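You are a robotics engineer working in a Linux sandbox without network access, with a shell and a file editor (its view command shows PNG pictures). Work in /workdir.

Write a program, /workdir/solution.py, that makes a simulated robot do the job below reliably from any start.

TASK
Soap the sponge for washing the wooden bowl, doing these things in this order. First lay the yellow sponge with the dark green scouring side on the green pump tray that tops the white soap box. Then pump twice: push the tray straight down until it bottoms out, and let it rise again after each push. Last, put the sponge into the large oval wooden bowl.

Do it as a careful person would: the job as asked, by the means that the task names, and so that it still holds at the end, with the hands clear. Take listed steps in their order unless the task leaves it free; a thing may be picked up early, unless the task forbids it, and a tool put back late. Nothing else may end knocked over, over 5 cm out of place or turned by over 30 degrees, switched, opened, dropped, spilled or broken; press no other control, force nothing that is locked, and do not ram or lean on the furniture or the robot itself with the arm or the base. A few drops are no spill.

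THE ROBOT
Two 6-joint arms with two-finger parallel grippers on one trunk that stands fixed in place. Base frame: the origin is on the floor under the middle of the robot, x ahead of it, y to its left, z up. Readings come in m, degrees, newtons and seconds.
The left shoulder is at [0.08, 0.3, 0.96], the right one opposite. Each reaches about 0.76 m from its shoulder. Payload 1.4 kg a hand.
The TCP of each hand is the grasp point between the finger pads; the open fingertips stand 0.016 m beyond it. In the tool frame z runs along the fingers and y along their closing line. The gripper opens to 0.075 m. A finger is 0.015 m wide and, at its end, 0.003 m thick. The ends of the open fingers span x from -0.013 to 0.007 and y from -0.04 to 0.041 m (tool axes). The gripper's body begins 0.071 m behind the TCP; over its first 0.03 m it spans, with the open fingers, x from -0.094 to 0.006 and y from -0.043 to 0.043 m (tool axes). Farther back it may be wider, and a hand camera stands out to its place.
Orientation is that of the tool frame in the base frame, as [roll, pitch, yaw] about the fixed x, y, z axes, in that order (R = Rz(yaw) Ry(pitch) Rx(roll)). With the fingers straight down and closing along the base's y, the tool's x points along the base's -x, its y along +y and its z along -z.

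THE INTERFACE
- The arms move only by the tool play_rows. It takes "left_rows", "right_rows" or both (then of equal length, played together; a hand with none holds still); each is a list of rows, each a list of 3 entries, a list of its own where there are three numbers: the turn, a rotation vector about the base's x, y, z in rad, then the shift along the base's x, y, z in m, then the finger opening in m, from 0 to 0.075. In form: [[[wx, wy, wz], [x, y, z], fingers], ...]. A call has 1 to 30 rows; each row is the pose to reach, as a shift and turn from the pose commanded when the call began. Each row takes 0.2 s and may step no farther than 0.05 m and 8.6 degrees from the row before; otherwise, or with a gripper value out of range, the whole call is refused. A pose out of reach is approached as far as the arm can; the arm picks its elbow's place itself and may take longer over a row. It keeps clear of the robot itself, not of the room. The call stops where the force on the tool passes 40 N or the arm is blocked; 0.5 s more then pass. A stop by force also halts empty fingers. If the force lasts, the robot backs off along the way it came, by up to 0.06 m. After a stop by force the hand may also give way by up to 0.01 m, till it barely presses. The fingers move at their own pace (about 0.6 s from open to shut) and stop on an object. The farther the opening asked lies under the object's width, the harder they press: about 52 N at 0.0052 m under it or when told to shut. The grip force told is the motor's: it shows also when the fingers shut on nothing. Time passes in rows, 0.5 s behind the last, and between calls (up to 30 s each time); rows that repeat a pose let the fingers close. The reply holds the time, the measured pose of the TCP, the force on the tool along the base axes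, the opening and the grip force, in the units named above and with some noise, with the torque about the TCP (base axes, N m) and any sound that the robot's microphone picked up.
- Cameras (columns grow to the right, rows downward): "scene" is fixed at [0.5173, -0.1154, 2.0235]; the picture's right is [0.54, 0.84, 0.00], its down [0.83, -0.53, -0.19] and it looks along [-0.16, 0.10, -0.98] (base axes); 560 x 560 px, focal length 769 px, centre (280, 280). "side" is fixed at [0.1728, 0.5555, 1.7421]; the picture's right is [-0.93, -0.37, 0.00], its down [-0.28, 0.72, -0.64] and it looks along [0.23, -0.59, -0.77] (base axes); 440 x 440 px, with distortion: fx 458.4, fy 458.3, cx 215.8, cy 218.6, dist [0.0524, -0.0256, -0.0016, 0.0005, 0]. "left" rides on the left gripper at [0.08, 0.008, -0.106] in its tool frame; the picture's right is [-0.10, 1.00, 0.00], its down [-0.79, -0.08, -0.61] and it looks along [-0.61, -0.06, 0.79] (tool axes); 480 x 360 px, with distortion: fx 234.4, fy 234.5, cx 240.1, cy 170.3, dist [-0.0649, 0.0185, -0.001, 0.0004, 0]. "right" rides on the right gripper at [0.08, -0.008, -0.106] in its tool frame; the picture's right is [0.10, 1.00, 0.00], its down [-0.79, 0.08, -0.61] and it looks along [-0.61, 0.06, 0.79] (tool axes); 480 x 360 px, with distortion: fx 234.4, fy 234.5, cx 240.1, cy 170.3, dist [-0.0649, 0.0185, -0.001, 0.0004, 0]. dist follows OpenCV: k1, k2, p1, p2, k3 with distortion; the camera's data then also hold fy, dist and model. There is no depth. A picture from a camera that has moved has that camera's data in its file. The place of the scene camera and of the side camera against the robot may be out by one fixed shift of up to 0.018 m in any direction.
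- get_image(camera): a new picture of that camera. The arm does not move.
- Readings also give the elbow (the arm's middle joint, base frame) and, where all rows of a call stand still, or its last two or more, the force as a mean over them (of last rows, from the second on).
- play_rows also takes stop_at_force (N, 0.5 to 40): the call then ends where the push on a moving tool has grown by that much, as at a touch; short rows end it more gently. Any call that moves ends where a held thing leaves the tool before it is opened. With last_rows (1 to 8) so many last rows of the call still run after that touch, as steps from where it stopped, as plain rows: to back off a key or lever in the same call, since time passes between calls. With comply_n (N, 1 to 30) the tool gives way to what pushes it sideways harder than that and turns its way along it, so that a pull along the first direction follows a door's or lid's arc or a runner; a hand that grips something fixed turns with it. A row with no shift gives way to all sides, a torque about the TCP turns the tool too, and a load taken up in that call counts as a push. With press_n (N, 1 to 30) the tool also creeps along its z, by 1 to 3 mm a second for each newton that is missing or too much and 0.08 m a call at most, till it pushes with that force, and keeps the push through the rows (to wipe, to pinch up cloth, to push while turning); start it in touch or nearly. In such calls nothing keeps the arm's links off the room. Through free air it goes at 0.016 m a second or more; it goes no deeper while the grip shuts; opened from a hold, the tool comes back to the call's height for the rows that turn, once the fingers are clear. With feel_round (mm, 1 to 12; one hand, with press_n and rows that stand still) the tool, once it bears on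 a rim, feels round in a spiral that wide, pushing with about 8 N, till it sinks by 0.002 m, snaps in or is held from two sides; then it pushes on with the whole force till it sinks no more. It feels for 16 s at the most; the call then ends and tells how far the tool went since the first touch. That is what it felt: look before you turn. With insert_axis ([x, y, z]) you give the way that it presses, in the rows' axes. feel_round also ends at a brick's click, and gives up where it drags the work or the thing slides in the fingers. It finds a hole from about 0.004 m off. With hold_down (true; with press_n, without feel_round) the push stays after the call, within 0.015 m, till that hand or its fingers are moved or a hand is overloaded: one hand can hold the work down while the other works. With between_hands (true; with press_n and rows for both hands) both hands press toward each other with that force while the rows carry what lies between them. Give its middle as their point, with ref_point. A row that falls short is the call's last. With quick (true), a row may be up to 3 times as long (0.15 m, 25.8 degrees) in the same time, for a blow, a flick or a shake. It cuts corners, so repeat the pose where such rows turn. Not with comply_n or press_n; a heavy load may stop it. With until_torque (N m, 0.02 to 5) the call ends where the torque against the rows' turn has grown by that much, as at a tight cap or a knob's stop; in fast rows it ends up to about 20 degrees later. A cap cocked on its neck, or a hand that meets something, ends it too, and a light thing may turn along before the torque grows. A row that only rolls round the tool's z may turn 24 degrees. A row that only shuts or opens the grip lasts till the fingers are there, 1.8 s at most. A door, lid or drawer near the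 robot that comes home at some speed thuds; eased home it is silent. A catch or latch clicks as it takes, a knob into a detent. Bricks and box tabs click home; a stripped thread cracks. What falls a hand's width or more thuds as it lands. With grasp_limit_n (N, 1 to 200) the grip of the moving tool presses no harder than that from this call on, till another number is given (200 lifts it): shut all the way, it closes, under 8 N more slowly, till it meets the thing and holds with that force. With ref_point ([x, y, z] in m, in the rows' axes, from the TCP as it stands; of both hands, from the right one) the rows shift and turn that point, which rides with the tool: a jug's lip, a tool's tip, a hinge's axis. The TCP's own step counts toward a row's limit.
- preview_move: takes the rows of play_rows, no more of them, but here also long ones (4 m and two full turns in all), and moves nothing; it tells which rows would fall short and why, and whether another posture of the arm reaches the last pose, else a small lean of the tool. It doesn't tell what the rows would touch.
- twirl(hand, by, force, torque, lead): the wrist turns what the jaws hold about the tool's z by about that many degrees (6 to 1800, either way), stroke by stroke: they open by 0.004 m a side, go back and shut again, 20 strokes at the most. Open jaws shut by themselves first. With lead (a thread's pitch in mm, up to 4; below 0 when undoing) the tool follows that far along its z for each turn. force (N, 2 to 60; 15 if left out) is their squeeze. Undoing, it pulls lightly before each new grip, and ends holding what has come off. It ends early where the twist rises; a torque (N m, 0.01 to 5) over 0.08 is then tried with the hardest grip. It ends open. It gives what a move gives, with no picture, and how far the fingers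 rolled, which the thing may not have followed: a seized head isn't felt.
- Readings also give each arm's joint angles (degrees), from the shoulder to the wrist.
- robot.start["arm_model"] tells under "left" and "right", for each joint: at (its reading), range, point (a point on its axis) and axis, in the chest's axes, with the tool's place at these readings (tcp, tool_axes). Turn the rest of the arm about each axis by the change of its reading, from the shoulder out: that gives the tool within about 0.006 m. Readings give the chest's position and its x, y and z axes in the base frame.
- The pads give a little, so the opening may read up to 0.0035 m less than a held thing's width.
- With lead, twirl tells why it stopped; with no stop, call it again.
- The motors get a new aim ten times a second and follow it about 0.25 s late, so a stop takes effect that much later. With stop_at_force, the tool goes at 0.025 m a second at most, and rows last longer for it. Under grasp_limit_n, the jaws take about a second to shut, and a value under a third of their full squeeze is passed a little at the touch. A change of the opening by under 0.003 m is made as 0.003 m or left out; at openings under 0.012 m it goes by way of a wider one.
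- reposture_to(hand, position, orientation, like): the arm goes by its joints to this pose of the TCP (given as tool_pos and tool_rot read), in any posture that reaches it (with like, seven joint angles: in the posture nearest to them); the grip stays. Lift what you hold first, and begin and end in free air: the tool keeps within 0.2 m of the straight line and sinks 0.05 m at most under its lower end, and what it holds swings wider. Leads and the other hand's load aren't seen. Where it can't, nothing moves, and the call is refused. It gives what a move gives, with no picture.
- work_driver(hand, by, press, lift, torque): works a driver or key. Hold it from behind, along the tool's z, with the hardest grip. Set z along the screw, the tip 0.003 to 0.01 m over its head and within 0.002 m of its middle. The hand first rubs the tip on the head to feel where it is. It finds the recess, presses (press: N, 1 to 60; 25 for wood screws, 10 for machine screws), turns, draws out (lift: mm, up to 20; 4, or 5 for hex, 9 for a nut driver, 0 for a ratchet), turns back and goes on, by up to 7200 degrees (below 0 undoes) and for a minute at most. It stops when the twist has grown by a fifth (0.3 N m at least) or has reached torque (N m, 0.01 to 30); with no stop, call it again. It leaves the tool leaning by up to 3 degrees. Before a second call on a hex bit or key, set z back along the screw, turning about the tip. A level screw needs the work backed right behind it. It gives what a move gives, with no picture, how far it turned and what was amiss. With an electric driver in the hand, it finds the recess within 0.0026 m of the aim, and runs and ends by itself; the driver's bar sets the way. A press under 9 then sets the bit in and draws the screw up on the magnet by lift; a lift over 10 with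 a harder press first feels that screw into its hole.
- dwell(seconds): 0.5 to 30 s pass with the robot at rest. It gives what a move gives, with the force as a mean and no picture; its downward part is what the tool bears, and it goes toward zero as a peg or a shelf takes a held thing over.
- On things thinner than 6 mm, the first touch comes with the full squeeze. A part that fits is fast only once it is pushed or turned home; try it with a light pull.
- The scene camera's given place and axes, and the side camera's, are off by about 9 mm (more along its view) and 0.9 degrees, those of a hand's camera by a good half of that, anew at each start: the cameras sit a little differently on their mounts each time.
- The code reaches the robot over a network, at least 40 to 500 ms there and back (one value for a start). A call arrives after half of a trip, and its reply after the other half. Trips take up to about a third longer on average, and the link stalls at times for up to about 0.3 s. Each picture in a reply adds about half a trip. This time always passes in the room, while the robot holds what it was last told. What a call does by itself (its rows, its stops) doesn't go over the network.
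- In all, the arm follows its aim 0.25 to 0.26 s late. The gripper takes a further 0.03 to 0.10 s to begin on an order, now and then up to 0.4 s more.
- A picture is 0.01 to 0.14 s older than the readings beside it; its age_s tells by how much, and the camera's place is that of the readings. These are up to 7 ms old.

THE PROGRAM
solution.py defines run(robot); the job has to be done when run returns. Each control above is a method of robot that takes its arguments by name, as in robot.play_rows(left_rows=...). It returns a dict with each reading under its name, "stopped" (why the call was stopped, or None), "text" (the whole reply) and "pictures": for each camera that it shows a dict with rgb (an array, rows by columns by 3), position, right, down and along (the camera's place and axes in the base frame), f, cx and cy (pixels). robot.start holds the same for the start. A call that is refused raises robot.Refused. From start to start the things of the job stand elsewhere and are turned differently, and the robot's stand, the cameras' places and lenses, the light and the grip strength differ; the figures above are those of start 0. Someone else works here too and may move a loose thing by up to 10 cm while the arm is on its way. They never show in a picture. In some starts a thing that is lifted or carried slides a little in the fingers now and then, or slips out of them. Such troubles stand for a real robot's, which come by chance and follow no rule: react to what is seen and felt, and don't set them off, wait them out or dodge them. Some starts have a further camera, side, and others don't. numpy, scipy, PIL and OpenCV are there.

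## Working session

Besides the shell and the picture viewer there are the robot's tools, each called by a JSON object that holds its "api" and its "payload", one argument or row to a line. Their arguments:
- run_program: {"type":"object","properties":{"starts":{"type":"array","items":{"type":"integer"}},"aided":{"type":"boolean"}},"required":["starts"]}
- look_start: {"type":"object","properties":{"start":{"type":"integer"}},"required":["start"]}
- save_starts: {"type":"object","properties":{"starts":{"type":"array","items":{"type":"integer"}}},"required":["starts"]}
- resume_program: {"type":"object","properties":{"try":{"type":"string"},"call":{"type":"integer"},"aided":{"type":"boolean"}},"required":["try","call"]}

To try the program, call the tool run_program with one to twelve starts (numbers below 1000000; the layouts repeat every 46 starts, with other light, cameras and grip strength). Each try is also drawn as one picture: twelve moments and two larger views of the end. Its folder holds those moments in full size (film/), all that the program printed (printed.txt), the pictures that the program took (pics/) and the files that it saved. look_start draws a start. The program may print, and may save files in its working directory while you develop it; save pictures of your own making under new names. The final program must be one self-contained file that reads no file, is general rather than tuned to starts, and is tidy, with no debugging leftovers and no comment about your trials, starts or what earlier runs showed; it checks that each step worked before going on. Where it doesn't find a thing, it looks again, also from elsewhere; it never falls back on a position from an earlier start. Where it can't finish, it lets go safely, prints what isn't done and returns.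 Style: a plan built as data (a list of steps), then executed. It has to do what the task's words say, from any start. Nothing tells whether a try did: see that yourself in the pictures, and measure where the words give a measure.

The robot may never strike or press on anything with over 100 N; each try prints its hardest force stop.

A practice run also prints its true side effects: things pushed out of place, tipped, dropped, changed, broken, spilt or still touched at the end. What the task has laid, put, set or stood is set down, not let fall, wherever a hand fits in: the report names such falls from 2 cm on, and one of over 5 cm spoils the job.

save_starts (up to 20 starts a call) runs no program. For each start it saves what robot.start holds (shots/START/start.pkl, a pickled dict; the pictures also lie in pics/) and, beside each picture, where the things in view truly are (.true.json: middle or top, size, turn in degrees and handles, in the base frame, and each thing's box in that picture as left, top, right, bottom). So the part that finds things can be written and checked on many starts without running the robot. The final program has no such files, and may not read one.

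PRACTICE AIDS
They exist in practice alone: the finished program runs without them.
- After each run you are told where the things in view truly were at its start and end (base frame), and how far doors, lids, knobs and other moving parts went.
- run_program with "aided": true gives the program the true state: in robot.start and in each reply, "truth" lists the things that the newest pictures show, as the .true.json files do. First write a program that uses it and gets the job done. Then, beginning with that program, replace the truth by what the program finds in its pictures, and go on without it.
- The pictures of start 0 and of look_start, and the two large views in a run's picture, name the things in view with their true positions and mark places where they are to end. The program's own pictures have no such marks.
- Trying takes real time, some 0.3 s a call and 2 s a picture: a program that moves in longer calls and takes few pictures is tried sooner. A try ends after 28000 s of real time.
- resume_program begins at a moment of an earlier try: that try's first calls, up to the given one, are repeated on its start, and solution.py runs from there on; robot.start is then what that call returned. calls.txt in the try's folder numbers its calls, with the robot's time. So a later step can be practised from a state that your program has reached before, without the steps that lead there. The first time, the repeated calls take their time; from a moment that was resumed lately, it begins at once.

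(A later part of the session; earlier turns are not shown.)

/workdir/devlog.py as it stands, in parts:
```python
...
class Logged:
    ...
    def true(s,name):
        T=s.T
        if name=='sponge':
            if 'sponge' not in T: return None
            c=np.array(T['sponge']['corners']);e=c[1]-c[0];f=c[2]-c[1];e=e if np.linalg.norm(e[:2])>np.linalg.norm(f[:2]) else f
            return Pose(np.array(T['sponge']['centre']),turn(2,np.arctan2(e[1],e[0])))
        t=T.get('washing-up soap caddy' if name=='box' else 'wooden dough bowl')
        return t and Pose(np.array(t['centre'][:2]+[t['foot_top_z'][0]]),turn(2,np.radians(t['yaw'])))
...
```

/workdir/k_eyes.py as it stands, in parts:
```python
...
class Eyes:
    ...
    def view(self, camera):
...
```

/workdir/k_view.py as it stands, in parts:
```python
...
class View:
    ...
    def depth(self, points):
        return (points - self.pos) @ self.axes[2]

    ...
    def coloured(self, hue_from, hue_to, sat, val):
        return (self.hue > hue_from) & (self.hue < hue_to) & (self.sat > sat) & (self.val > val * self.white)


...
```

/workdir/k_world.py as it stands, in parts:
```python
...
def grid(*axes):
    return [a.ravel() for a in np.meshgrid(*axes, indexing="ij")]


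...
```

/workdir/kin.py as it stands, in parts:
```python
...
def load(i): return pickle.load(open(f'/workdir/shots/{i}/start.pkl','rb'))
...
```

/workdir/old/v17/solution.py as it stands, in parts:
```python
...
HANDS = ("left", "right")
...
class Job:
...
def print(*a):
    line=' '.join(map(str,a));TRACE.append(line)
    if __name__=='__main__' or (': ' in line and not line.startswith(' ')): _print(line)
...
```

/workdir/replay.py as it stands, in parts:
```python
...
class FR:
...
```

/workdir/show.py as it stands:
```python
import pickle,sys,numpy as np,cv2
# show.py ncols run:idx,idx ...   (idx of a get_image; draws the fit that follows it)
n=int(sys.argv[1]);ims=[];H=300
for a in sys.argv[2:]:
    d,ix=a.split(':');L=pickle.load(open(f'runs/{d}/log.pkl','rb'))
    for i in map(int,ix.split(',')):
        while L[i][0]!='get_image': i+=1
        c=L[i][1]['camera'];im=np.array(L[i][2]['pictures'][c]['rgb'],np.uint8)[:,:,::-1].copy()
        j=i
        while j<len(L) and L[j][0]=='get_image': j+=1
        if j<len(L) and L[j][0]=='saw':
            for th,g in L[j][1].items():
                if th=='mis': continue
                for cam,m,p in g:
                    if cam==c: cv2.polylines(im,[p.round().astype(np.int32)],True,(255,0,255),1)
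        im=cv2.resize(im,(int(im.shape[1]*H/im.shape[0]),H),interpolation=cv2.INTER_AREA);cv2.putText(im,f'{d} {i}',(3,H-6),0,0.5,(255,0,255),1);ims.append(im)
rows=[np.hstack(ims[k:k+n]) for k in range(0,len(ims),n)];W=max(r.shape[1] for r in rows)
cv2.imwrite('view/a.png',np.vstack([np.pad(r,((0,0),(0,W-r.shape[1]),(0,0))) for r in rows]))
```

```bash
cd /workdir && cp old/v17/solution.py solution.py && python3 - <<'E'
import glob,re,numpy as np
rows=[];push=[]
for f in sorted(glob.glob('runs/0*/trace.txt')):
    if int(f[5:8])<14: continue
    L=open(f).read().split('\n');last={};
    for i,l in enumerate(L):
        m=re.search(r'mis z(-?\d+)',l)
        if ' release ' in l and i+1<len(L) and ' saw ' in L[i+1]:
            n=L[i+1];m2=re.search(r'sponge (\S+) .*mis z(-?\d+)',n)
            rows.append((f[5:-10],float(m2.group(1).split('/')[0]) if m2 else -1,(int(m2.group(2))-last.get('z',0)) if m2 else 99,last.get('z'),n[:90]))
        if m: last['z']=int(m.group(1))
        m=re.search(r'push (\w+) tilt (\d+): (\S+) mm (\S+) N (\S+)',l)
        if m and 'push' not in L[i+1]: push.append((f[5:-10],int(m.group(2)),float(m.group(3)),float(m.group(4)),float(m.group(5)) if m.group(5)!='None' else -1))
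print(len(rows));a=np.array([r[1:3] for r in rows]);print(np.percentile(a,[0,5,25,50,75,95,100],axis=0))
for r in rows:
    if r[1]<0.65 or abs(r[2])>6: print(r)
p=np.array([x[1:] for x in push]);print(len(p));print(np.percentile(p,[0,2,5,25,50,75,95,100],axis=0))
for x in push:
    if x[4]<0.0079 or x[3]<8: print(x)
E
```

```text
98
[[  0.21   -11.    ]
 [  0.457   -4.    ]
 [  0.7225   0.    ]
 [  0.82     2.    ]
 [  0.9175   4.    ]
 [  1.      15.6   ]
 [  1.      27.    ]]
('014_start16', 0.63, 19, 6, '  82 saw sponge 0.63 d[ -3   1 -23] -2° mis z25 [-4 -3  0]')
('015_start28', 0.89, -10, 28, '  82 saw sponge 0.89 d[-9 20  1] 2° mis z18 [ 2 -2  0]')
('015_start28', 0.88, -11, 29, '  124 saw sponge 0.88 d[-9 19  1] 2° mis z18 [ 2 -2  0]')
('015_start28', 0.84, 15, 25, '  171 saw sponge 0.84 d[ 6 21  7] 1° mis z40 [ 4 -4  0] S')
('015_start29', 1.0, 7, 6, '  102 saw sponge 1.00 d[-4 -3  1] 3° mis z13 [ 0 -1  0] S')
('016_start28', 0.71, 25, -7, '  94 saw sponge 0.71 d[-12  22   1] 4° mis z18 [ 3 -2 -1]')
('016_start28', 0.51, 3, 22, '  141 saw sponge 0.51 d[ 3 18  2] 3° mis z25 [ 3 -5  0]')
('016_start33', 0.62, 1, -1, '  47 saw sponge 0.62 d[-4 10 -2] 5° mis z-0 [-1  4 -4]')
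('016_start35', 0.21, -2, 15, '  51 saw sponge 0.21 d[-17 -55  21] 6° mis z13 [  3 -13   0]')
('016_start38', 0.27, 12, -4, '  64 saw sponge 0.27 d[-12  20   0] -2° mis z8 [-1  7 -1]')
('016_start39', 1.0, 27, -2, '  99 saw sponge 1.00 d[  2  10 -29] -3° mis z25 [ 1 -5  1] S')
('017_start43', 0.82, 14, 6, '  80 saw sponge 0.82 d[-2 -9  5] -0° mis z20 [-1 -1  0]')
('017_start45', 0.46, 1, 12, '  49 saw sponge 0.46 d[-1 -4  0] -0° mis z13 [-1  5  0]')
('018_start43', 0.43, 19, 12, '  55 saw sponge 0.43 d[ -6  -5 -30] -1° mis z31 [-4 -2  3]')
('018_start53', 0.62, 2, 10, '  48 saw sponge 0.62 d[-4  1  2] -1° mis z12 [1 1 0]')
('018_start56', 0.44, 10, 16, '  52 saw sponge 0.44 d[-10   1   3] -3° mis z26 [-1  2 -1]')
('022_start43', 0.75, 10, 13, '  55 saw sponge 0.75 d[ -8 -11   4] -0° mis z23 [-2 -2  0]')
('022_start57', 0.62, -5, 7, '  48 saw sponge 0.62 d[ -42 -194  201] 16° mis z2 [0 8 0] S')
('022_start58', 0.59, 5, 8, '  116 saw sponge 0.59 d[-5 -1  1] 0° mis z13 [-1  1  0] S')
('022_start60', 0.42, 19, 9, '  61 saw sponge 0.42 d[-11  -7 -24] 0° mis z28 [-3 -2  0]')
('022_start63', 0.76, 7, 8, '  52 saw sponge 0.76 d[-6 -1  0] -1° mis z15 [1 0 0]')
111
[[ 1.500e+01  2.340e+01 -8.000e-01  0.000e+00]
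 [ 2.000e+01  2.560e+01 -1.400e-01  5.920e-03]
 [ 2.000e+01  2.605e+01  1.850e+00  8.000e-03]
 [ 2.500e+01  2.670e+01  4.950e+00  8.000e-03]
 [ 2.500e+01  2.740e+01  6.300e+00  8.000e-03]
 [ 3.000e+01  2.850e+01  8.250e+00  8.000e-03]
 [ 4.500e+01  2.975e+01  1.065e+01  8.000e-03]
 [ 5.000e+01  3.190e+01  1.190e+01  8.000e-03]]
('014_start10', 45, 26.5, 6.2, 0.008)
('014_start11', 35, 26.0, 1.9, 0.008)
('014_start13', 30, 26.6, 6.4, 0.008)
('014_start13', 30, 29.5, 3.8, 0.008)
('014_start14', 25, 26.6, 4.7, 0.008)
('014_start14', 25, 27.2, 6.1, 0.008)
('014_start15', 30, 27.4, 4.4, 0.008)
('014_start15', 30, 26.5, 5.4, 0.008)
('014_start16', 30, 27.1, 6.3, 0.008)
('014_start16', 30, 26.8, 6.4, 0.008)
('014_start17', 25, 27.4, 6.3, 0.008)
('014_start7', 25, 29.1, 6.8, 0.008)
('014_start9', 20, 28.6, 6.5, 0.008)
('015_start19', 30, 27.1, -0.7, 0.008)
('015_start19', 30, 29.4, 6.5, 0.008)
('015_start20', 30, 26.6, 2.1, 0.008)
('015_start21', 20, 26.8, 5.0, 0.008)
('015_start21', 20, 28.8, 1.8, 0.008)
('015_start23', 45, 28.0, 5.2, 0.008)
('015_start23', 40, 26.9, 5.0, 0.008)
('015_start24', 25, 28.6, 6.5, 0.008)
('015_start24', 25, 26.3, 5.6, 0.008)
('015_start25', 30, 28.5, 4.5, 0.008)
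('015_start25', 30, 26.7, 7.5, 0.008)
('015_start26', 25, 29.4, 6.3, 0.008)
('015_start26', 25, 26.7, 7.7, 0.008)
('015_start29', 25, 29.7, 6.9, 0.008)
('015_start29', 25, 29.2, 7.0, 0.008)
('015_start30', 35, 26.8, 4.7, 0.008)
('015_start30', 30, 29.1, 6.4, 0.008)
('016_start20', 25, 26.5, 6.5, 0.008)
('016_start20', 25, 26.3, 4.4, 0.008)
('016_start31', 45, 26.3, 4.5, 0.008)
('016_start31', 45, 26.7, 6.3, 0.008)
('016_start32', 25, 26.5, 2.0, 0.008)
('016_start32', 25, 26.3, 4.1, 0.008)
('016_start33', 25, 27.6, 5.7, 0.008)
('016_start33', 25, 27.0, 3.9, 0.008)
('016_start38', 50, 26.0, 5.5, 0.008)
('016_start38', 40, 27.2, 6.0, 0.008)
('016_start39', 30, 27.4, 5.6, 0.008)
('016_start39', 30, 28.8, 6.1, 0.008)
('016_start40', 30, 26.8, 4.8, 0.008)
('016_start41', 25, 26.6, 4.5, 0.008)
('016_start41', 25, 29.4, 7.3, 0.008)
('017_start33', 25, 27.1, 5.0, 0.008)
('017_start33', 25, 26.8, 4.8, 0.008)
('017_start40', 30, 27.9, 7.7, 0.008)
('017_start40', 30, 28.2, 3.4, 0.008)
('017_start42', 30, 26.6, 5.7, 0.008)
('017_start43', 20, 27.4, 7.0, 0.008)
('017_start45', 45, 26.5, 6.4, 0.008)
('017_start45', 40, 27.6, 6.0, 0.008)
('018_start43', 25, 29.1, -0.8, 0.0056)
('018_start47', 25, 28.5, 4.9, 0.008)
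('018_start48', 20, 26.1, 6.6, 0.008)
('018_start48', 20, 29.3, 5.6, 0.008)
('018_start50', 20, 26.7, 5.5, 0.008)
('018_start50', 25, 26.2, 5.6, 0.008)
('018_start51', 25, 29.3, 6.4, 0.008)
('018_start51', 20, 30.0, 5.1, 0.008)
('018_start52', 25, 27.4, 4.7, 0.008)
('018_start53', 25, 27.0, 6.3, 0.008)
('018_start53', 25, 26.7, 6.2, 0.008)
('018_start54', 30, 27.4, 7.6, 0.008)
('022_start58', 25, 26.5, 6.2, 0.008)
('022_start59', 30, 27.1, 7.2, 0.008)
('022_start60', 25, 30.2, 1.5, -0.0)
('022_start60', 25, 31.9, -0.4, -0.0)
('022_start61', 30, 29.8, 5.8, 0.008)
('022_start61', 30, 28.0, 4.8, 0.008)
('022_start62', 45, 28.4, 7.4, 0.008)
('022_start63', 30, 29.5, 6.2, 0.008)
('022_start65', 30, 28.1, 2.3, 0.008)
('022_start65', 30, 27.8, 6.8, 0.008)
('022_start66', 25, 27.6, 3.7, 0.008)
('022_start66', 25, 27.8, 7.0, 0.008)
('022_start67', 20, 26.0, 0.9, 0.0072)
('022_start67', 20, 26.7, 2.5, 0.008)
```

```bash
cd /workdir && grep -A12 "pump the first" runs/022_start67/trace.txt | head -30; python3 - <<'E'
import glob,re,numpy as np
import matplotlib; matplotlib.use('Agg')
import matplotlib.pyplot as plt
P=[]
for f in sorted(glob.glob('runs/0*/trace.txt')):
    if int(f[5:8])<12: continue
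    for l in open(f):
        m=re.search(r'push (\w+) tilt (\d+): (\S+) mm (\S+) N (\S+)',l)
        if m and m.group(5)!='None': P.append([float(x) for x in m.groups()[1:]])
P=np.array(P);fig,ax=plt.subplots(1,2,figsize=(13,5))
ax[0].scatter(P[:,1],P[:,3]*1000,c=P[:,0]);ax[1].scatter(P[:,1],P[:,2],c=P[:,3]>0.00795);ax[0].grid();ax[1].grid();plt.savefig('view/a.png')
E
```

```text
== 46 #36 pump the first time
  48 saw sponge 0.44 d[-4 -3  1] 2° mis z16 [6 4 1]
  push right tilt 20: 26.0 mm 0.9 N 0.0072
  55 saw sponge 0.83 d[0 0 0] 2° mis z8 [1 1 0] S
== 57 #44 pump the second time
  59 saw sponge 0.79 d[1 1 0] 2° mis z8 [0 1 0] S
  push right tilt 20: 21.9 mm 2.6 N 0.008
  push right tilt 20: 24.7 mm 2.6 N 0.008
  push right tilt 20: 26.7 mm 2.5 N 0.008
  68 saw sponge 0.86 d[-1  0  0] 1° mis z9 [1 2 0] S
== 70 #54 put the sponge into the bowl
fetch right 12.1 30.0 -0.026 relay right 19.1
  73 saw sponge 1.00 d[1 3 0] 1° mis z11 [0 1 0] STraceback (most recent call last):
  File "<stdin>", line 2, in <module>
ModuleNotFoundError: No module named 'matplotlib'
```

```bash
cd /workdir && python3 - <<'E'
import glob,re,numpy as np
P=[]
for f in sorted(glob.glob('runs/0*/trace.txt')):
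    if int(f[5:8])<12 or '022_start60' in f: continue
    for l in open(f):
        m=re.search(r'push (\w+) tilt (\d+): (\S+) mm (\S+) N (\S+)',l)
        if m and m.group(5)!='None': P.append([float(x) for x in m.groups()[1:]])
P=np.array(P)
for lo in range(8,32,2):
    s=P[(P[:,1]>=lo)&(P[:,1]<lo+2)]
    if len(s): print(lo,len(s),'bottomed',(s[:,3]>0.00795).sum(),'min tray',s[:,3].min(),'force',np.percentile(s[:,2],[0,25,50,75,100]).round(1))
E
python3 show.py 3 022_start67:44,48,55; grep -n "saw" runs/022_start67/trace.txt | head -12
```

```text
14 6 bottomed 4 min tray 0.007 force [1.3 1.9 2.7 4.4 6.5]
16 10 bottomed 9 min tray 0.0074 force [1.5 2.4 3.4 4.7 6.6]
18 20 bottomed 15 min tray 0.0063 force [0.5 2.5 3.4 4.8 8. ]
20 47 bottomed 45 min tray 0.0075 force [0.5 2.8 4.4 6.4 8.8]
22 83 bottomed 81 min tray 0.0067 force [-0.8  2.8  4.8  7.1 11.3]
24 85 bottomed 84 min tray 0.0038 force [ 0.7  3.9  5.4  6.9 10.4]
26 84 bottomed 83 min tray 0.0072 force [-0.7  4.9  6.2  7.7 11.9]
28 38 bottomed 37 min tray 0.0056 force [-0.8  5.6  6.6  8.5 11.1]
30 4 bottomed 4 min tray 0.008 force [5.1 6.  7.8 9.3 9.6]
2:  12 saw box 0.82/0.75/0.71/0.69 d[ 9  0 -1] 1° bowl 0.74/0.77/0.38 d[11 -3  0] -1° sponge 0.49/0.88/0.86/0.33 d[12 -1  0] 0°
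5:  17 saw sponge 0.76 d[-1 -2 -1] 1° mis z6 [-1  1  0]
7:  20 saw sponge 0.89 d[-1 -1 -1] 1° mis z5 [-1  1  0]
17:  34 saw box 0.43 d[-5  2 -1] 1° mis z8 [-1  0  0]
21:  44 saw sponge 0.75 d[-2  2  0] 1° mis z7 [0 1 0]
23:  48 saw sponge 0.44 d[-4 -3  1] 2° mis z16 [6 4 1]
25:  55 saw sponge 0.83 d[0 0 0] 2° mis z8 [1 1 0] S
27:  59 saw sponge 0.79 d[1 1 0] 2° mis z8 [0 1 0] S
31:  68 saw sponge 0.86 d[-1  0  0] 1° mis z9 [1 2 0] S
34:  73 saw sponge 1.00 d[1 3 0] 1° mis z11 [0 1 0] S
36:  77 saw sponge 0.98 d[1 4 0] 1° mis z11 [0 1 0] S
45:  96 saw bowl 0.34/0.54/0.41 d[  8 -14   0] -1° mis z6 [1 1 2] S
```

View /workdir/view/a.png

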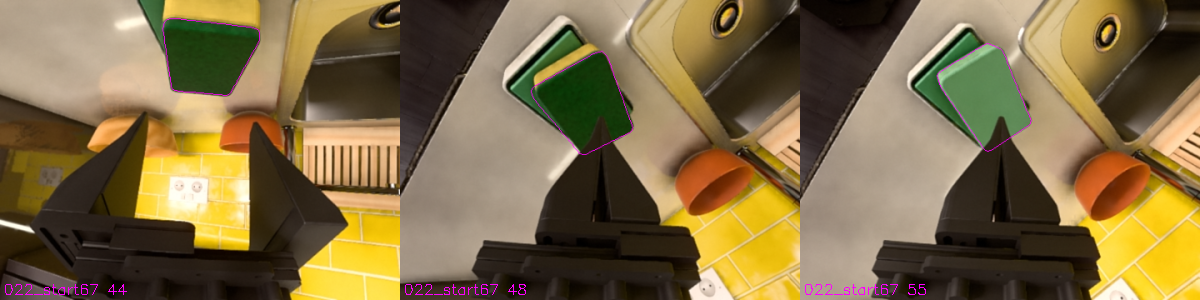

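```bash
cd /workdir && cat replay.py | head -60; cat padcol.py | head -50
```

```text
import sys,time,pickle
exec(open('solution.py').read())
class FR:
    def __init__(s,st): s.start=st;s.Refused=Exception;s.pics={}
    def get_image(s,camera): return {'pictures':{camera:s.pics[camera]}}
def replay(d,want):
    """yields (i, job, camera) at each get_image, with the room set to the truth"""
    L=pickle.load(open('runs/'+d+'/log.pkl','rb'));fr=FR(L[0][2]);lg=Logged(fr);job=Job(lg);lg.saw=lambda *a:None
    job.room.front=0.4;job.room.left=0.2
    for i,(n,k,r) in enumerate(L):
        lg.note(r)
        if n=='play_rows': job.eyes.link.state=r
        if n=='get_image':
            fr.pics[k['camera']]=r['pictures'][k['camera']];lg.log=lg.log[:1]
            for t in('sponge','box','bowl'): setattr(job.room,t,lg.true(t))
            if want(i,L): yield i,job,k['camera'],L
            elif k['camera'] in HANDS and job.arms[k['camera']]['finger_gap']>0.073: job.eyes.view(k['camera'])
import sys,pickle,glob,re
exec(open('replay.py').read())
R=[]
for d in sorted(sum([glob.glob(f'runs/{p}') for p in sys.argv[1:]],[])):
    try: L=pickle.load(open(d+'/log.pkl','rb'))
    except Exception: continue
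    pics={};soaped=False;T={}
    for i,(n,k,r) in enumerate(L):
        for t in r.get('truth',[]): T[t['name']]=t
        if T.get('soap caddy tray',{}).get('now',0)>0.005: break
        if n=='get_image': pics[k['camera']]=r['pictures'][k['camera']]
        if n=='saw' and 'mis' in k or (n=='saw' and len(k)>2):
            for th,g in k.items():
                if th in('sponge','box'):
                    for cam,m,p in g:
                        if m<0.55 or (th=='box' and len(k)==2): continue
                        v=View(pics[cam],camera_pose(pics[cam]));w=np.zeros(v.val.shape,np.uint8);cv2.fillPoly(w,[p.round().astype(np.int32)],1);w=cv2.erode(w,np.ones((3,3)))>0
                        g_=w&v.coloured(85,175,0.15,0.05)
                        if g_.sum()<30: continue
                        R.append((th,cam in HANDS,np.median(v.rgb[g_][:,0]/v.rgb[g_][:,1]),np.median(v.val[g_])/v.white,np.median(v.hue[g_]),np.median(v.rgb[g_][:,0])/v.white,np.median(v.rgb[g_][:,2]/v.rgb[g_][:,1]),d[5:],i))
for th in('sponge','box'):
    for hand in(False,True):
        a=np.array([r[2:7] for r in R if r[0]==th and r[1]==hand]);print(th,hand,len(a))
        for j,nm in enumerate(('r/g','val','hue','red','b/g')): print('   ',nm,np.percentile(a[:,j],[0,2,10,50,90,98,100]))
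pickle.dump(R,open('/tmp/padcol.pkl','wb'))
```

```bash
cd /workdir && cat > dottest.py <<'E'
import sys,pickle,glob,re
exec(open('replay.py').read())
def dot(view,whole,depth):
    size=int(0.007*view.focal[0]/depth)*2+1
    kernel=cv2.getStructuringElement(cv2.MORPH_ELLIPSE,(size,size))
    red=view.rgb[...,0]
    inner=cv2.erode((whole&view.coloured(80,175,0.15,0.15)&~view.hidden).astype(np.uint8),kernel,iterations=2)>0
    filled=cv2.morphologyEx(red,cv2.MORPH_CLOSE,kernel)
    return (1-red/filled)[inner].max(initial=0),inner.sum()
R=[];crops={}
for d in sorted(sum([glob.glob(f'runs/{p}') for p in sys.argv[1:]],[])):
    try: L=pickle.load(open(d+'/log.pkl','rb'))
    except Exception: continue
    fr=FR(L[0][2]);lg=Logged(fr);job=Job(lg);soaped=False;T={};views={}
    for i,(n,k,r) in enumerate(L):
        for t in r.get('truth',[]): T[t['name']]=t
        if T.get('soap caddy tray',{}).get('now',0)>0.007: soaped=True
        if n=='play_rows': job.eyes.link.state=r
        if n=='get_image': fr.pics[k['camera']]=r['pictures'][k['camera']];lg.log=lg.log[:1]
        if n=='saw' and ('mis' in k or len(k)>2) and 'sponge' in T:
            for th,g in k.items():
                far=np.linalg.norm(np.array(T['sponge']['centre'][:2])-T['washing-up soap caddy']['centre'][:2])>0.07
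                if (th=='sponge' and soaped) or (th=='box' and far):
                    for cam,m,p in g:
                        if m<0.4: continue
                        v=job.eyes.view(cam);w=np.zeros(v.val.shape,np.uint8);cv2.fillPoly(w,[p.round().astype(np.int32)],1)
                        c=np.array(T['sponge' if th=='sponge' else 'soap caddy tray']['centre']);s,a=dot(v,w>0,v.depth(c))
                        x,y=p.mean(0).astype(int);h=int(np.ptp(p,axis=0).max()*0.6)
                        crop=np.pad(np.array(fr.pics[cam]['rgb'],np.uint8),((400,400),(400,400),(0,0)))[y+400-h:y+400+h,x+400-h:x+400+h]
                        R.append((th,cam if cam not in HANDS else 'near' if v.depth(c)<0.25 else 'far',s,a,d[5:],i,cv2.resize(crop,(130,130)) if crop.size else np.zeros((130,130,3),np.uint8)))
rows=[]
for th in('sponge','box'):
    for cam in('scene','side','far','near'):
        S=sorted([r for r in R if r[0]==th and r[1]==cam],key=lambda r:r[2]*(-1 if th=='sponge' else 1))
        if S:
            print(th,cam,len(S),np.percentile([r[2] for r in S],[0,2,10,25,50,90,98,100]))
            ims=[cv2.putText(r[6][:,:,::-1].copy(),'%.2f %s'%(r[2],cam),(2,12),0,0.4,(255,0,255),1) for r in S[:5]+S[len(S)//2:][:5]]
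            rows.append(np.hstack(ims+[ims[0]*0]*(10-len(ims))))
cv2.imwrite('view/a.png',np.vstack(rows))
E
export OMP_NUM_THREADS=1; time python3 dottest.py '016_*' '017_*' '018_*' '022_start6[1-7]' '022_start5[89]'
```

```text
sponge near 226 [0.025 0.03  0.041 0.05  0.086 0.308 0.429 0.5  ]
box scene 57 [0.514 0.526 0.543 0.564 0.601 0.666 0.731 0.734]
box side 53 [0.036 0.038 0.313 0.434 0.501 0.625 0.641 0.671]
box far 102 [0.007 0.038 0.061 0.082 0.134 0.295 0.403 0.656]
box near 27 [0.033 0.037 0.375 0.497 0.615 0.728 0.781 0.792]
real	0m32.215s
user	0m30.145s
sys	0m3.076s
```

View /workdir/view/a.png

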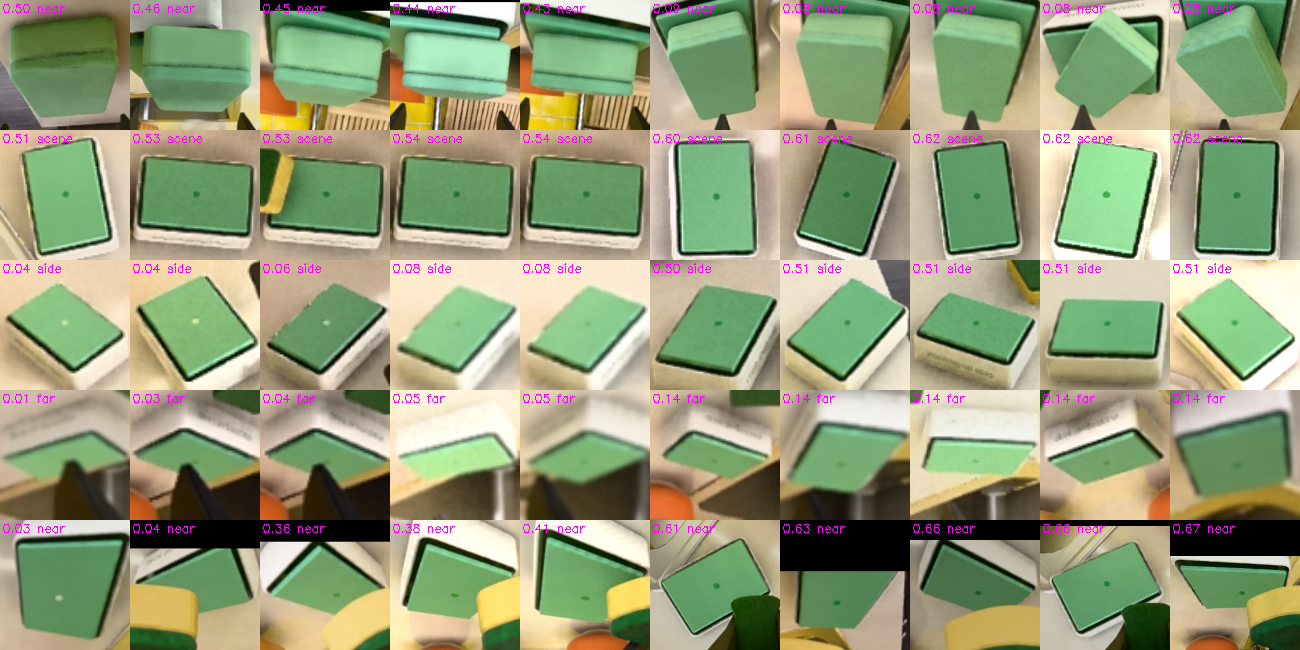

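```bash
cd /workdir && python3 - <<'E'
s=open('dottest.py').read()
a=s.index('def dot');b=s.index('R=[]')
s=s[:a]+'''def dot(view,whole,depth):
    radius=int(0.006*view.focal[0]/depth)+1
    ring=cv2.circle(np.zeros((2*radius+1,)*2,np.uint8),(radius,radius),radius,1)
    red=np.log(view.rgb[...,0]+0.01)
    inner=whole&(cv2.erode(view.coloured(80,175,0.15,0.15).astype(np.uint8),ring)>0)
    return np.maximum(cv2.erode(red,ring)-red,red-cv2.dilate(red,ring))[inner].max(initial=0),inner.sum()
'''+s[b:]
open('dottest.py','w').write(s)
E
export OMP_NUM_THREADS=1; time python3 dottest.py '014_*' '015_*' '016_*' '017_*' '018_*' '022_start6[1-7]' '022_start5[89]'
```

```text
sponge scene 10 [0.02  0.022 0.031 0.089 0.091 0.119 0.273 0.312]
sponge side 2 [0.026 0.026 0.028 0.03  0.035 0.042 0.043 0.043]
sponge far 6 [0.01  0.011 0.014 0.022 0.034 0.068 0.077 0.079]
sponge near 366 [0.01  0.013 0.018 0.025 0.045 0.106 0.168 0.265]
box scene 83 [0.574 0.591 0.677 0.733 0.836 0.983 1.139 1.221]
box side 74 [0.011 0.069 0.234 0.356 0.489 0.851 0.952 0.995]
box far 152 [0.002 0.027 0.042 0.064 0.109 0.306 0.744 0.946]
box near 33 [0.014 0.015 0.107 0.613 0.785 1.14  1.309 1.322]
real	0m40.272s
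user	0m38.129s
sys	0m3.668s
```

View /workdir/view/a.png

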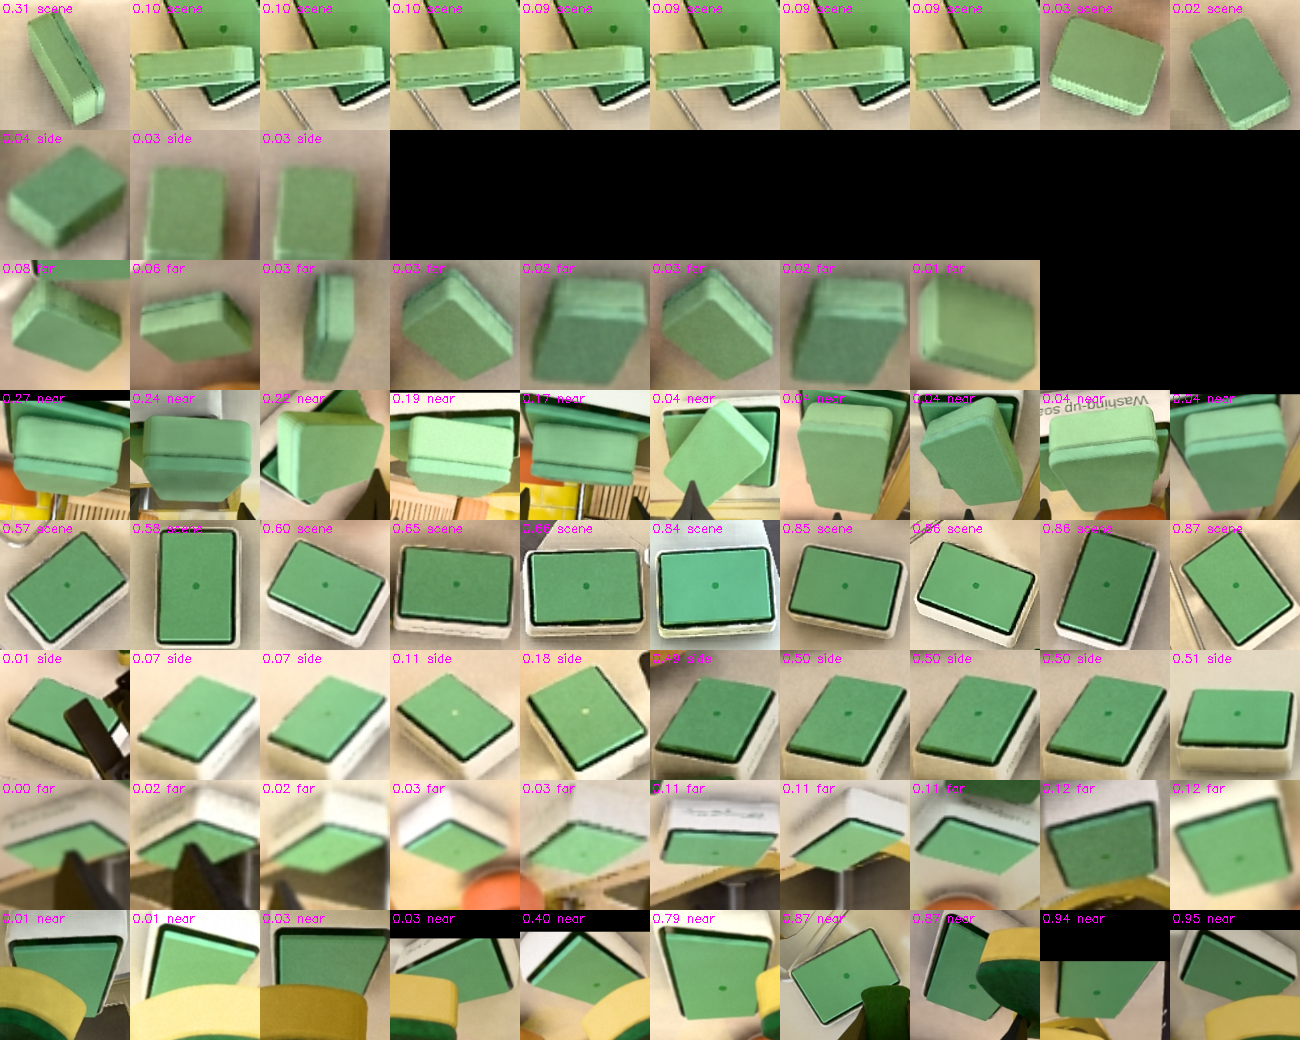

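```bash
cd /workdir && head -70 runs/022_start64/trace.txt; grep fetch runs/022_start64/trace.txt | tail -8
```

```text
== 1 #0 find the sponge, the soap box and the bowl
  11 saw box 0.86/0.84/0.65 d[5 2 3] 0° bowl 0.72/0.79/0.79/0.50 d[ 4  1 -2] 0° sponge 0.93/0.92/0.59/0.37 d[ 6  1 -1] 0°
== 13 #10 lay the sponge on the tray
fetch left inf 61.0 0.026 relay left inf
sweep 2.7890278899121097 left [ 0.038 -0.114 -0.   ] 20.00000000000001
  16 saw sponge 0.69 d[ 2 13 -2] -1° mis z2 [1 5 0]
  26 saw sponge 0.54 d[-17   7  -1] -5° mis z6 [ 0 -1  0]
fetch left inf 61.0 0.026 relay left inf
sweep 1.8288956943457642 left [ 0.056 -0.106 -0.   ] 15.000000000000018
  29 saw sponge 0.65 d[-1 10 -1] -3° mis z5 [2 3 1]
  38 saw sponge 0.62 d[ 2  8 -1] -3° mis z9 [1 0 0]
fetch left inf 61.0 0.026 relay left inf
sweep 2.0880244510286996 left [ 0.053 -0.107 -0.   ] 15.000000000000043
  42 saw sponge 0.75 d[ 0 13 -1] -2° mis z5 [1 3 1]
  53 saw sponge 0.62 d[2 7 0] -3° mis z11 [0 0 0]
fetch left inf 61.0 0.026 relay left inf
sweep 2.1591044869809872 left [ 0.054 -0.107 -0.   ] 20.00000000000001
  56 saw sponge 0.75 d[ 3 14 -2] -2° mis z2 [0 5 1]
  65 saw sponge 0.45 d[-11  18  -2] -1° mis z-1 [-3  3  0]
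fetch left inf 61.0 0.026 relay left inf
sweep 1.8876992381214464 left [ 0.044 -0.112 -0.   ] 15.000000000000018
  70 saw sponge 0.65 d[-1 13 -2] -1° mis z1 [0 3 0]
  80 saw sponge 0.65 d[ 1 13 -2] -1° mis z3 [1 5 0]
fetch left inf 61.0 0.026 relay left inf
sweep 2.780933548178033 right [-0.052  0.073 -0.   ] 20.000000000000032
  87 saw sponge 0.78 d[-1  3 -1] -3° mis z8 [ 0  0 -1]
  96 saw sponge 0.86 d[ 0  4 -1] -3° mis z8 [1 0 0]
lay the sponge on the tray: no grasp on the sponge was found
  105 saw box 0.86/0.84/0.73 d[4 1 3] 0° bowl 0.79/0.79/0.73/0.49 d[ 3  1 -2] 0° sponge 0.93/0.92/0.91/0.41 d[ 5  1 -1] 0°
fetch left inf 61.0 0.026 relay left inf
sweep 2.663698178743175 right [ 0.072 -0.096 -0.   ] 20.000000000000032
  110 saw sponge 0.89 d[ 2 -1 -1] -2° mis z7 [ 2  0 -2]
  120 saw sponge 0.85 d[-2 -5 -1] -8° mis z9 [1 1 4]
fetch left inf 61.0 0.026 relay left inf
sweep 2.1688449449339102 right [-0.078  0.091 -0.   ] 20.000000000000032
  123 saw sponge 0.85 d[-1  0 -1] -6° mis z9 [1 1 2]
  132 saw sponge 0.83 d[ 1  1 -1] -2° mis z8 [ 1  1 -2]
fetch left inf 61.0 0.026 relay left inf
sweep 2.2994869815221315 right [ 0.078 -0.091 -0.   ] 15.000000000000043
  136 saw sponge 0.90 d[ 6  3 -1] -3° mis z9 [ 0 -1 -1]
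  148 saw sponge 0.87 d[ 3  1 -1] -4° mis z8 [ 0 -2  0]
fetch left inf 61.0 0.026 relay left inf
sweep 2.1660971673683163 right [-0.076  0.093 -0.   ] 20.000000000000032
  152 saw sponge 0.89 d[-1  1 -1] -4° mis z10 [1 1 0]
  163 saw sponge 0.80 d[ 3  2 -1] -4° mis z8 [1 1 1]
fetch left inf 61.0 0.026 relay left inf
sweep 2.092298239034008 right [ 0.078 -0.091 -0.   ] 15.000000000000043
  167 saw sponge 0.92 d[ 5  3 -1] -4° mis z9 [ 0 -1  0]
  179 saw sponge 0.81 d[ 2  0 -1] -6° mis z7 [ 0 -1  1]
fetch left inf 61.0 0.026 relay left inf
sweep 2.7199372296374955 right [-0.056  0.106 -0.   ] 20.00000000000001
  183 saw sponge 0.90 d[-2  1 -1] -5° mis z9 [1 1 1]
  194 saw sponge 0.74 d[ 2  2 -1] -7° mis z10 [1 0 4]
lay the sponge on the tray: no grasp on the sponge was found
  205 saw box 0.86/0.84/0.67 d[4 1 3] 0° bowl 0.79/0.76/0.73/0.49 d[ 3  1 -2] 0° sponge 0.92/0.91/0.85/0.37 d[6 1 0] -0°
fetch left inf 61.0 0.026 relay left inf
sweep 3.381741054733478 left [ 0.05  -0.033 -0.   ] 15.00000000000007
  210 saw sponge 0.73 d[ 1 15 -2] -1° mis z2 [2 1 0]
  221 saw sponge 0.66 d[-1 19 -2] 3° mis z-1 [ 2  1 -3]
fetch left inf 61.0 0.026 relay left inf
sweep 3.527114538699773 left [-0.071  0.055 -0.   ] 30.000000000000018
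  225 saw sponge 0.67 d[ 2 17 -2] 1° mis z-1 [ 1  2 -1]
  234 saw sponge 0.79 d[ 4 15 -2] 0° mis z-1 [ 2  1 -1]
fetch left inf 61.0 0.026 relay left inf
sweep 2.1207803128092815 left [ 0.091 -0.079 -0.   ] 15.00000000000007
  239 saw sponge 0.83 d[-1 13 -2] -1° mis z3 [-1  3 -1]
  248 saw sponge 0.61 d[-1 11 -2] -2° mis z2 [0 2 0]
fetch left inf 61.0 0.026 relay left inf
sweep 3.546341298614764 left [-0.042 -0.112 -0.   ] 15.00000000000007
  253 saw sponge 0.78 d[ 0 12 -2] -1° mis z2 [0 2 0]
fetch left inf 61.0 0.026 relay left inf
fetch left inf 61.0 0.026 relay left inf
fetch left inf 61.0 0.026 relay left inf
fetch left inf 61.0 0.026 relay left inf
fetch left inf 61.0 0.026 relay left inf
fetch left inf 61.0 0.026 relay left inf
fetch left inf 61.0 0.026 relay left inf
fetch left inf 61.0 0.026 relay left inf
```

View /workdir/runs/022_start64/film.png

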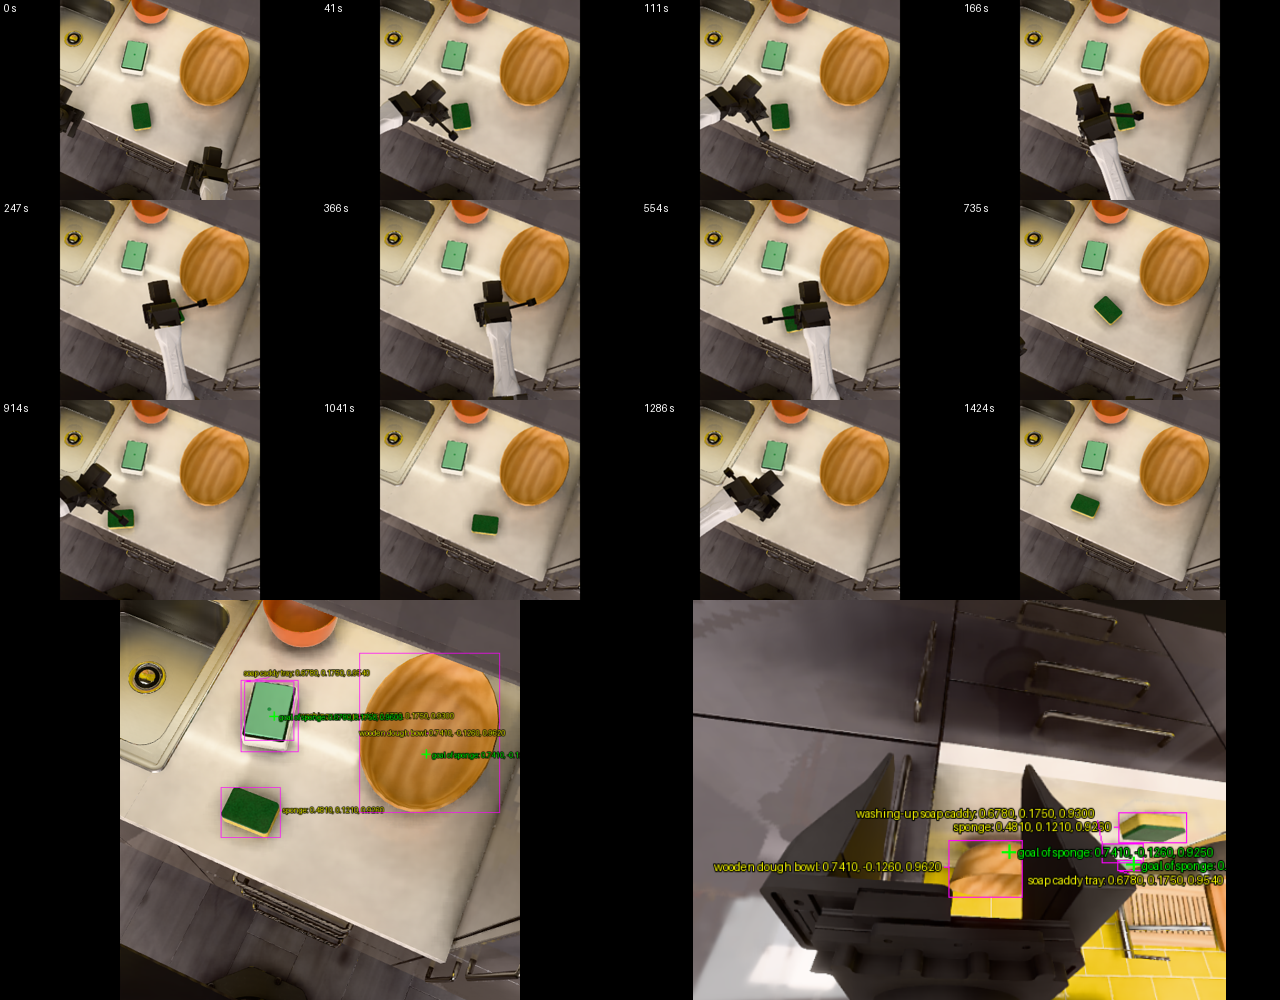

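```bash
cd /workdir && cat k_kin.py; cat plantest.py; ls runs | grep "start18$"; grep -h "fetch\|seat\|saw box" runs/*start18/trace.txt | head
```

```text
# ---------------------------------------------------------------- the arms
HANDS = ("left", "right")
SIDE = {"left": 1.0, "right": -1.0}
UP = np.array([0.0, 0.0, 1.0])
UPPER_ARM, FOREARM, WRIST_LINK = 0.264, 0.2522, 0.074
FOREARM_BEND = np.radians(13.76)
WRIST_IN_TOOL = np.array([-0.044, 0.0, -0.1663])
JOINT_LOW = np.radians([-100.0, -88.0, 16.0, -88.0, -88.0, -118.0])
JOINT_HIGH = np.radians([100.0, 118.0, 175.0, 88.0, 88.0, 118.0])
LEAST_ELBOW = np.radians(27)  # straighter than this, the arm moves erratically and misreads forces


def arm_base(hand):
    return np.array([0.06, 0.3 * SIDE[hand], 0.96])


def turn(axis, angle):
    """Rotation matrices about a base axis (0, 1 or 2), for any array of angles."""
    angle = np.asarray(angle, float)
    i, j = (axis + 1) % 3, (axis + 2) % 3
    m = np.zeros(angle.shape + (3, 3))
    m[..., axis, axis] = 1.0
    m[..., i, i] = m[..., j, j] = np.cos(angle)
    m[..., j, i] = np.sin(angle)
    m[..., i, j] = -np.sin(angle)
    return m


def apply(rot, vec):
    return np.einsum("...ij,...j->...i", rot, vec)


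def tool_axes(heading, tilt, roll=0.0, spin=0.0):
    """Fingers down, leaning by tilt towards heading, rolled about that heading, spun about themselves."""
    return turn(2, heading) @ turn(0, roll) @ turn(1, np.pi - np.asarray(tilt)) @ turn(2, spin)


def forward(hand, q):
    """TCP, tool axes and the points shoulder, elbow, joint 4, wrist, joint 5 motor for joint angles q."""
    q = np.asarray(q, float)
    swing = turn(2, q[..., 0])
    shoulder = arm_base(hand) + 0.02 * swing[..., 0]
    elbow = shoulder + UPPER_ARM * (swing @ turn(1, q[..., 1]))[..., 2]
    joint4 = elbow + FOREARM * (swing @ turn(1, q[..., 1] + q[..., 2] - FOREARM_BEND))[..., 2]
    link = swing @ turn(1, q[..., 1] + q[..., 2] + q[..., 3])
    wrist = joint4 + WRIST_LINK * link[..., 2]
    rot = link @ turn(0, q[..., 4]) @ turn(2, q[..., 5])
    points = np.stack([shoulder, elbow, joint4, wrist, wrist - 0.06 * link[..., 0]], -2)
    return wrist - apply(rot, WRIST_IN_TOOL), rot, points


def inverse(hand, pos, rot):
    """Joint angles for tool poses, and their least distance from a joint's end (negative: out of reach)."""
    wrist = pos + apply(rot, WRIST_IN_TOOL) - arm_base(hand)
    swing = np.arctan2(wrist[..., 1], wrist[..., 0])
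    local = turn(2, -swing) @ rot
    pitch = np.arctan2(local[..., 0, 2], local[..., 2, 2]) % (2 * np.pi)
    side = -np.arcsin(np.clip(local[..., 1, 2], -1, 1))
    spin = np.arctan2(local[..., 1, 0], local[..., 1, 1])
    out = np.hypot(wrist[..., 0], wrist[..., 1]) - 0.02 - WRIST_LINK * np.sin(pitch)
    high = wrist[..., 2] - WRIST_LINK * np.cos(pitch)
    cosine = (out ** 2 + high ** 2 - UPPER_ARM ** 2 - FOREARM ** 2) / (2 * UPPER_ARM * FOREARM)
    bend = np.arccos(np.clip(cosine, -1, 1))
    lift = np.arctan2(out, high) - np.arctan2(FOREARM * np.sin(bend), UPPER_ARM + FOREARM * np.cos(bend))
    elbow = bend + FOREARM_BEND
    q = np.stack([swing, lift, elbow, pitch - lift - elbow, side, spin], -1)
    slack = np.minimum(q - JOINT_LOW, JOINT_HIGH - q).min(-1)
    return q, slack - np.maximum(cosine - 1, 0)
import sys,time
from kin import load,truth
exec(open('solution.py').read())
def room_of(T):
    L=Logged.__new__(Logged);L.T=T;r=Room()
    for n in('sponge','box','bowl'): setattr(r,n,L.true(n))
    r.left=max(r.box.pos[1],r.sponge.pos[1]);r.front=min(r.box.pos[0],r.sponge.pos[0],T.get('linen top drawer',{}).get('handles',[[9]])[0][0]+0.06);return r
if __name__=='__main__':
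  for i in map(int,sys.argv[1:]):
    r=room_of(truth(i));t=time.time()
    tools,c=bowl_release(r,'right',HOLDS);t1=time.time();cl=bowl_release(r,'left',HOLDS)[1];t2=time.time();k=c.argmin()
    t3,c3=bowl_release(r,'right',HOLDS[k][None],60)
    g=HOLDS.inverted()
    print(i,r.bowl.pos[:2],'cost %.1f %.1f left %.1f'%(c[k],c3[0],cl.min()),'tilt %.0f back %.0f drop %.0f'%(np.degrees(np.arcsin(g.rot[k,0,2])),-1000*g.pos[k,0],1000*bowl_drop(r.bowl.inverted()@t3[0]@HOLDS[k])),'%.1f %.1f %.1f'%(t1-t,t2-t1,time.time()-t2),'sweep',[np.round(sweep(r,h)[0],1) for h in HANDS])
011_start18grep: runs/*start18/trace.txt: No such file or directory
```

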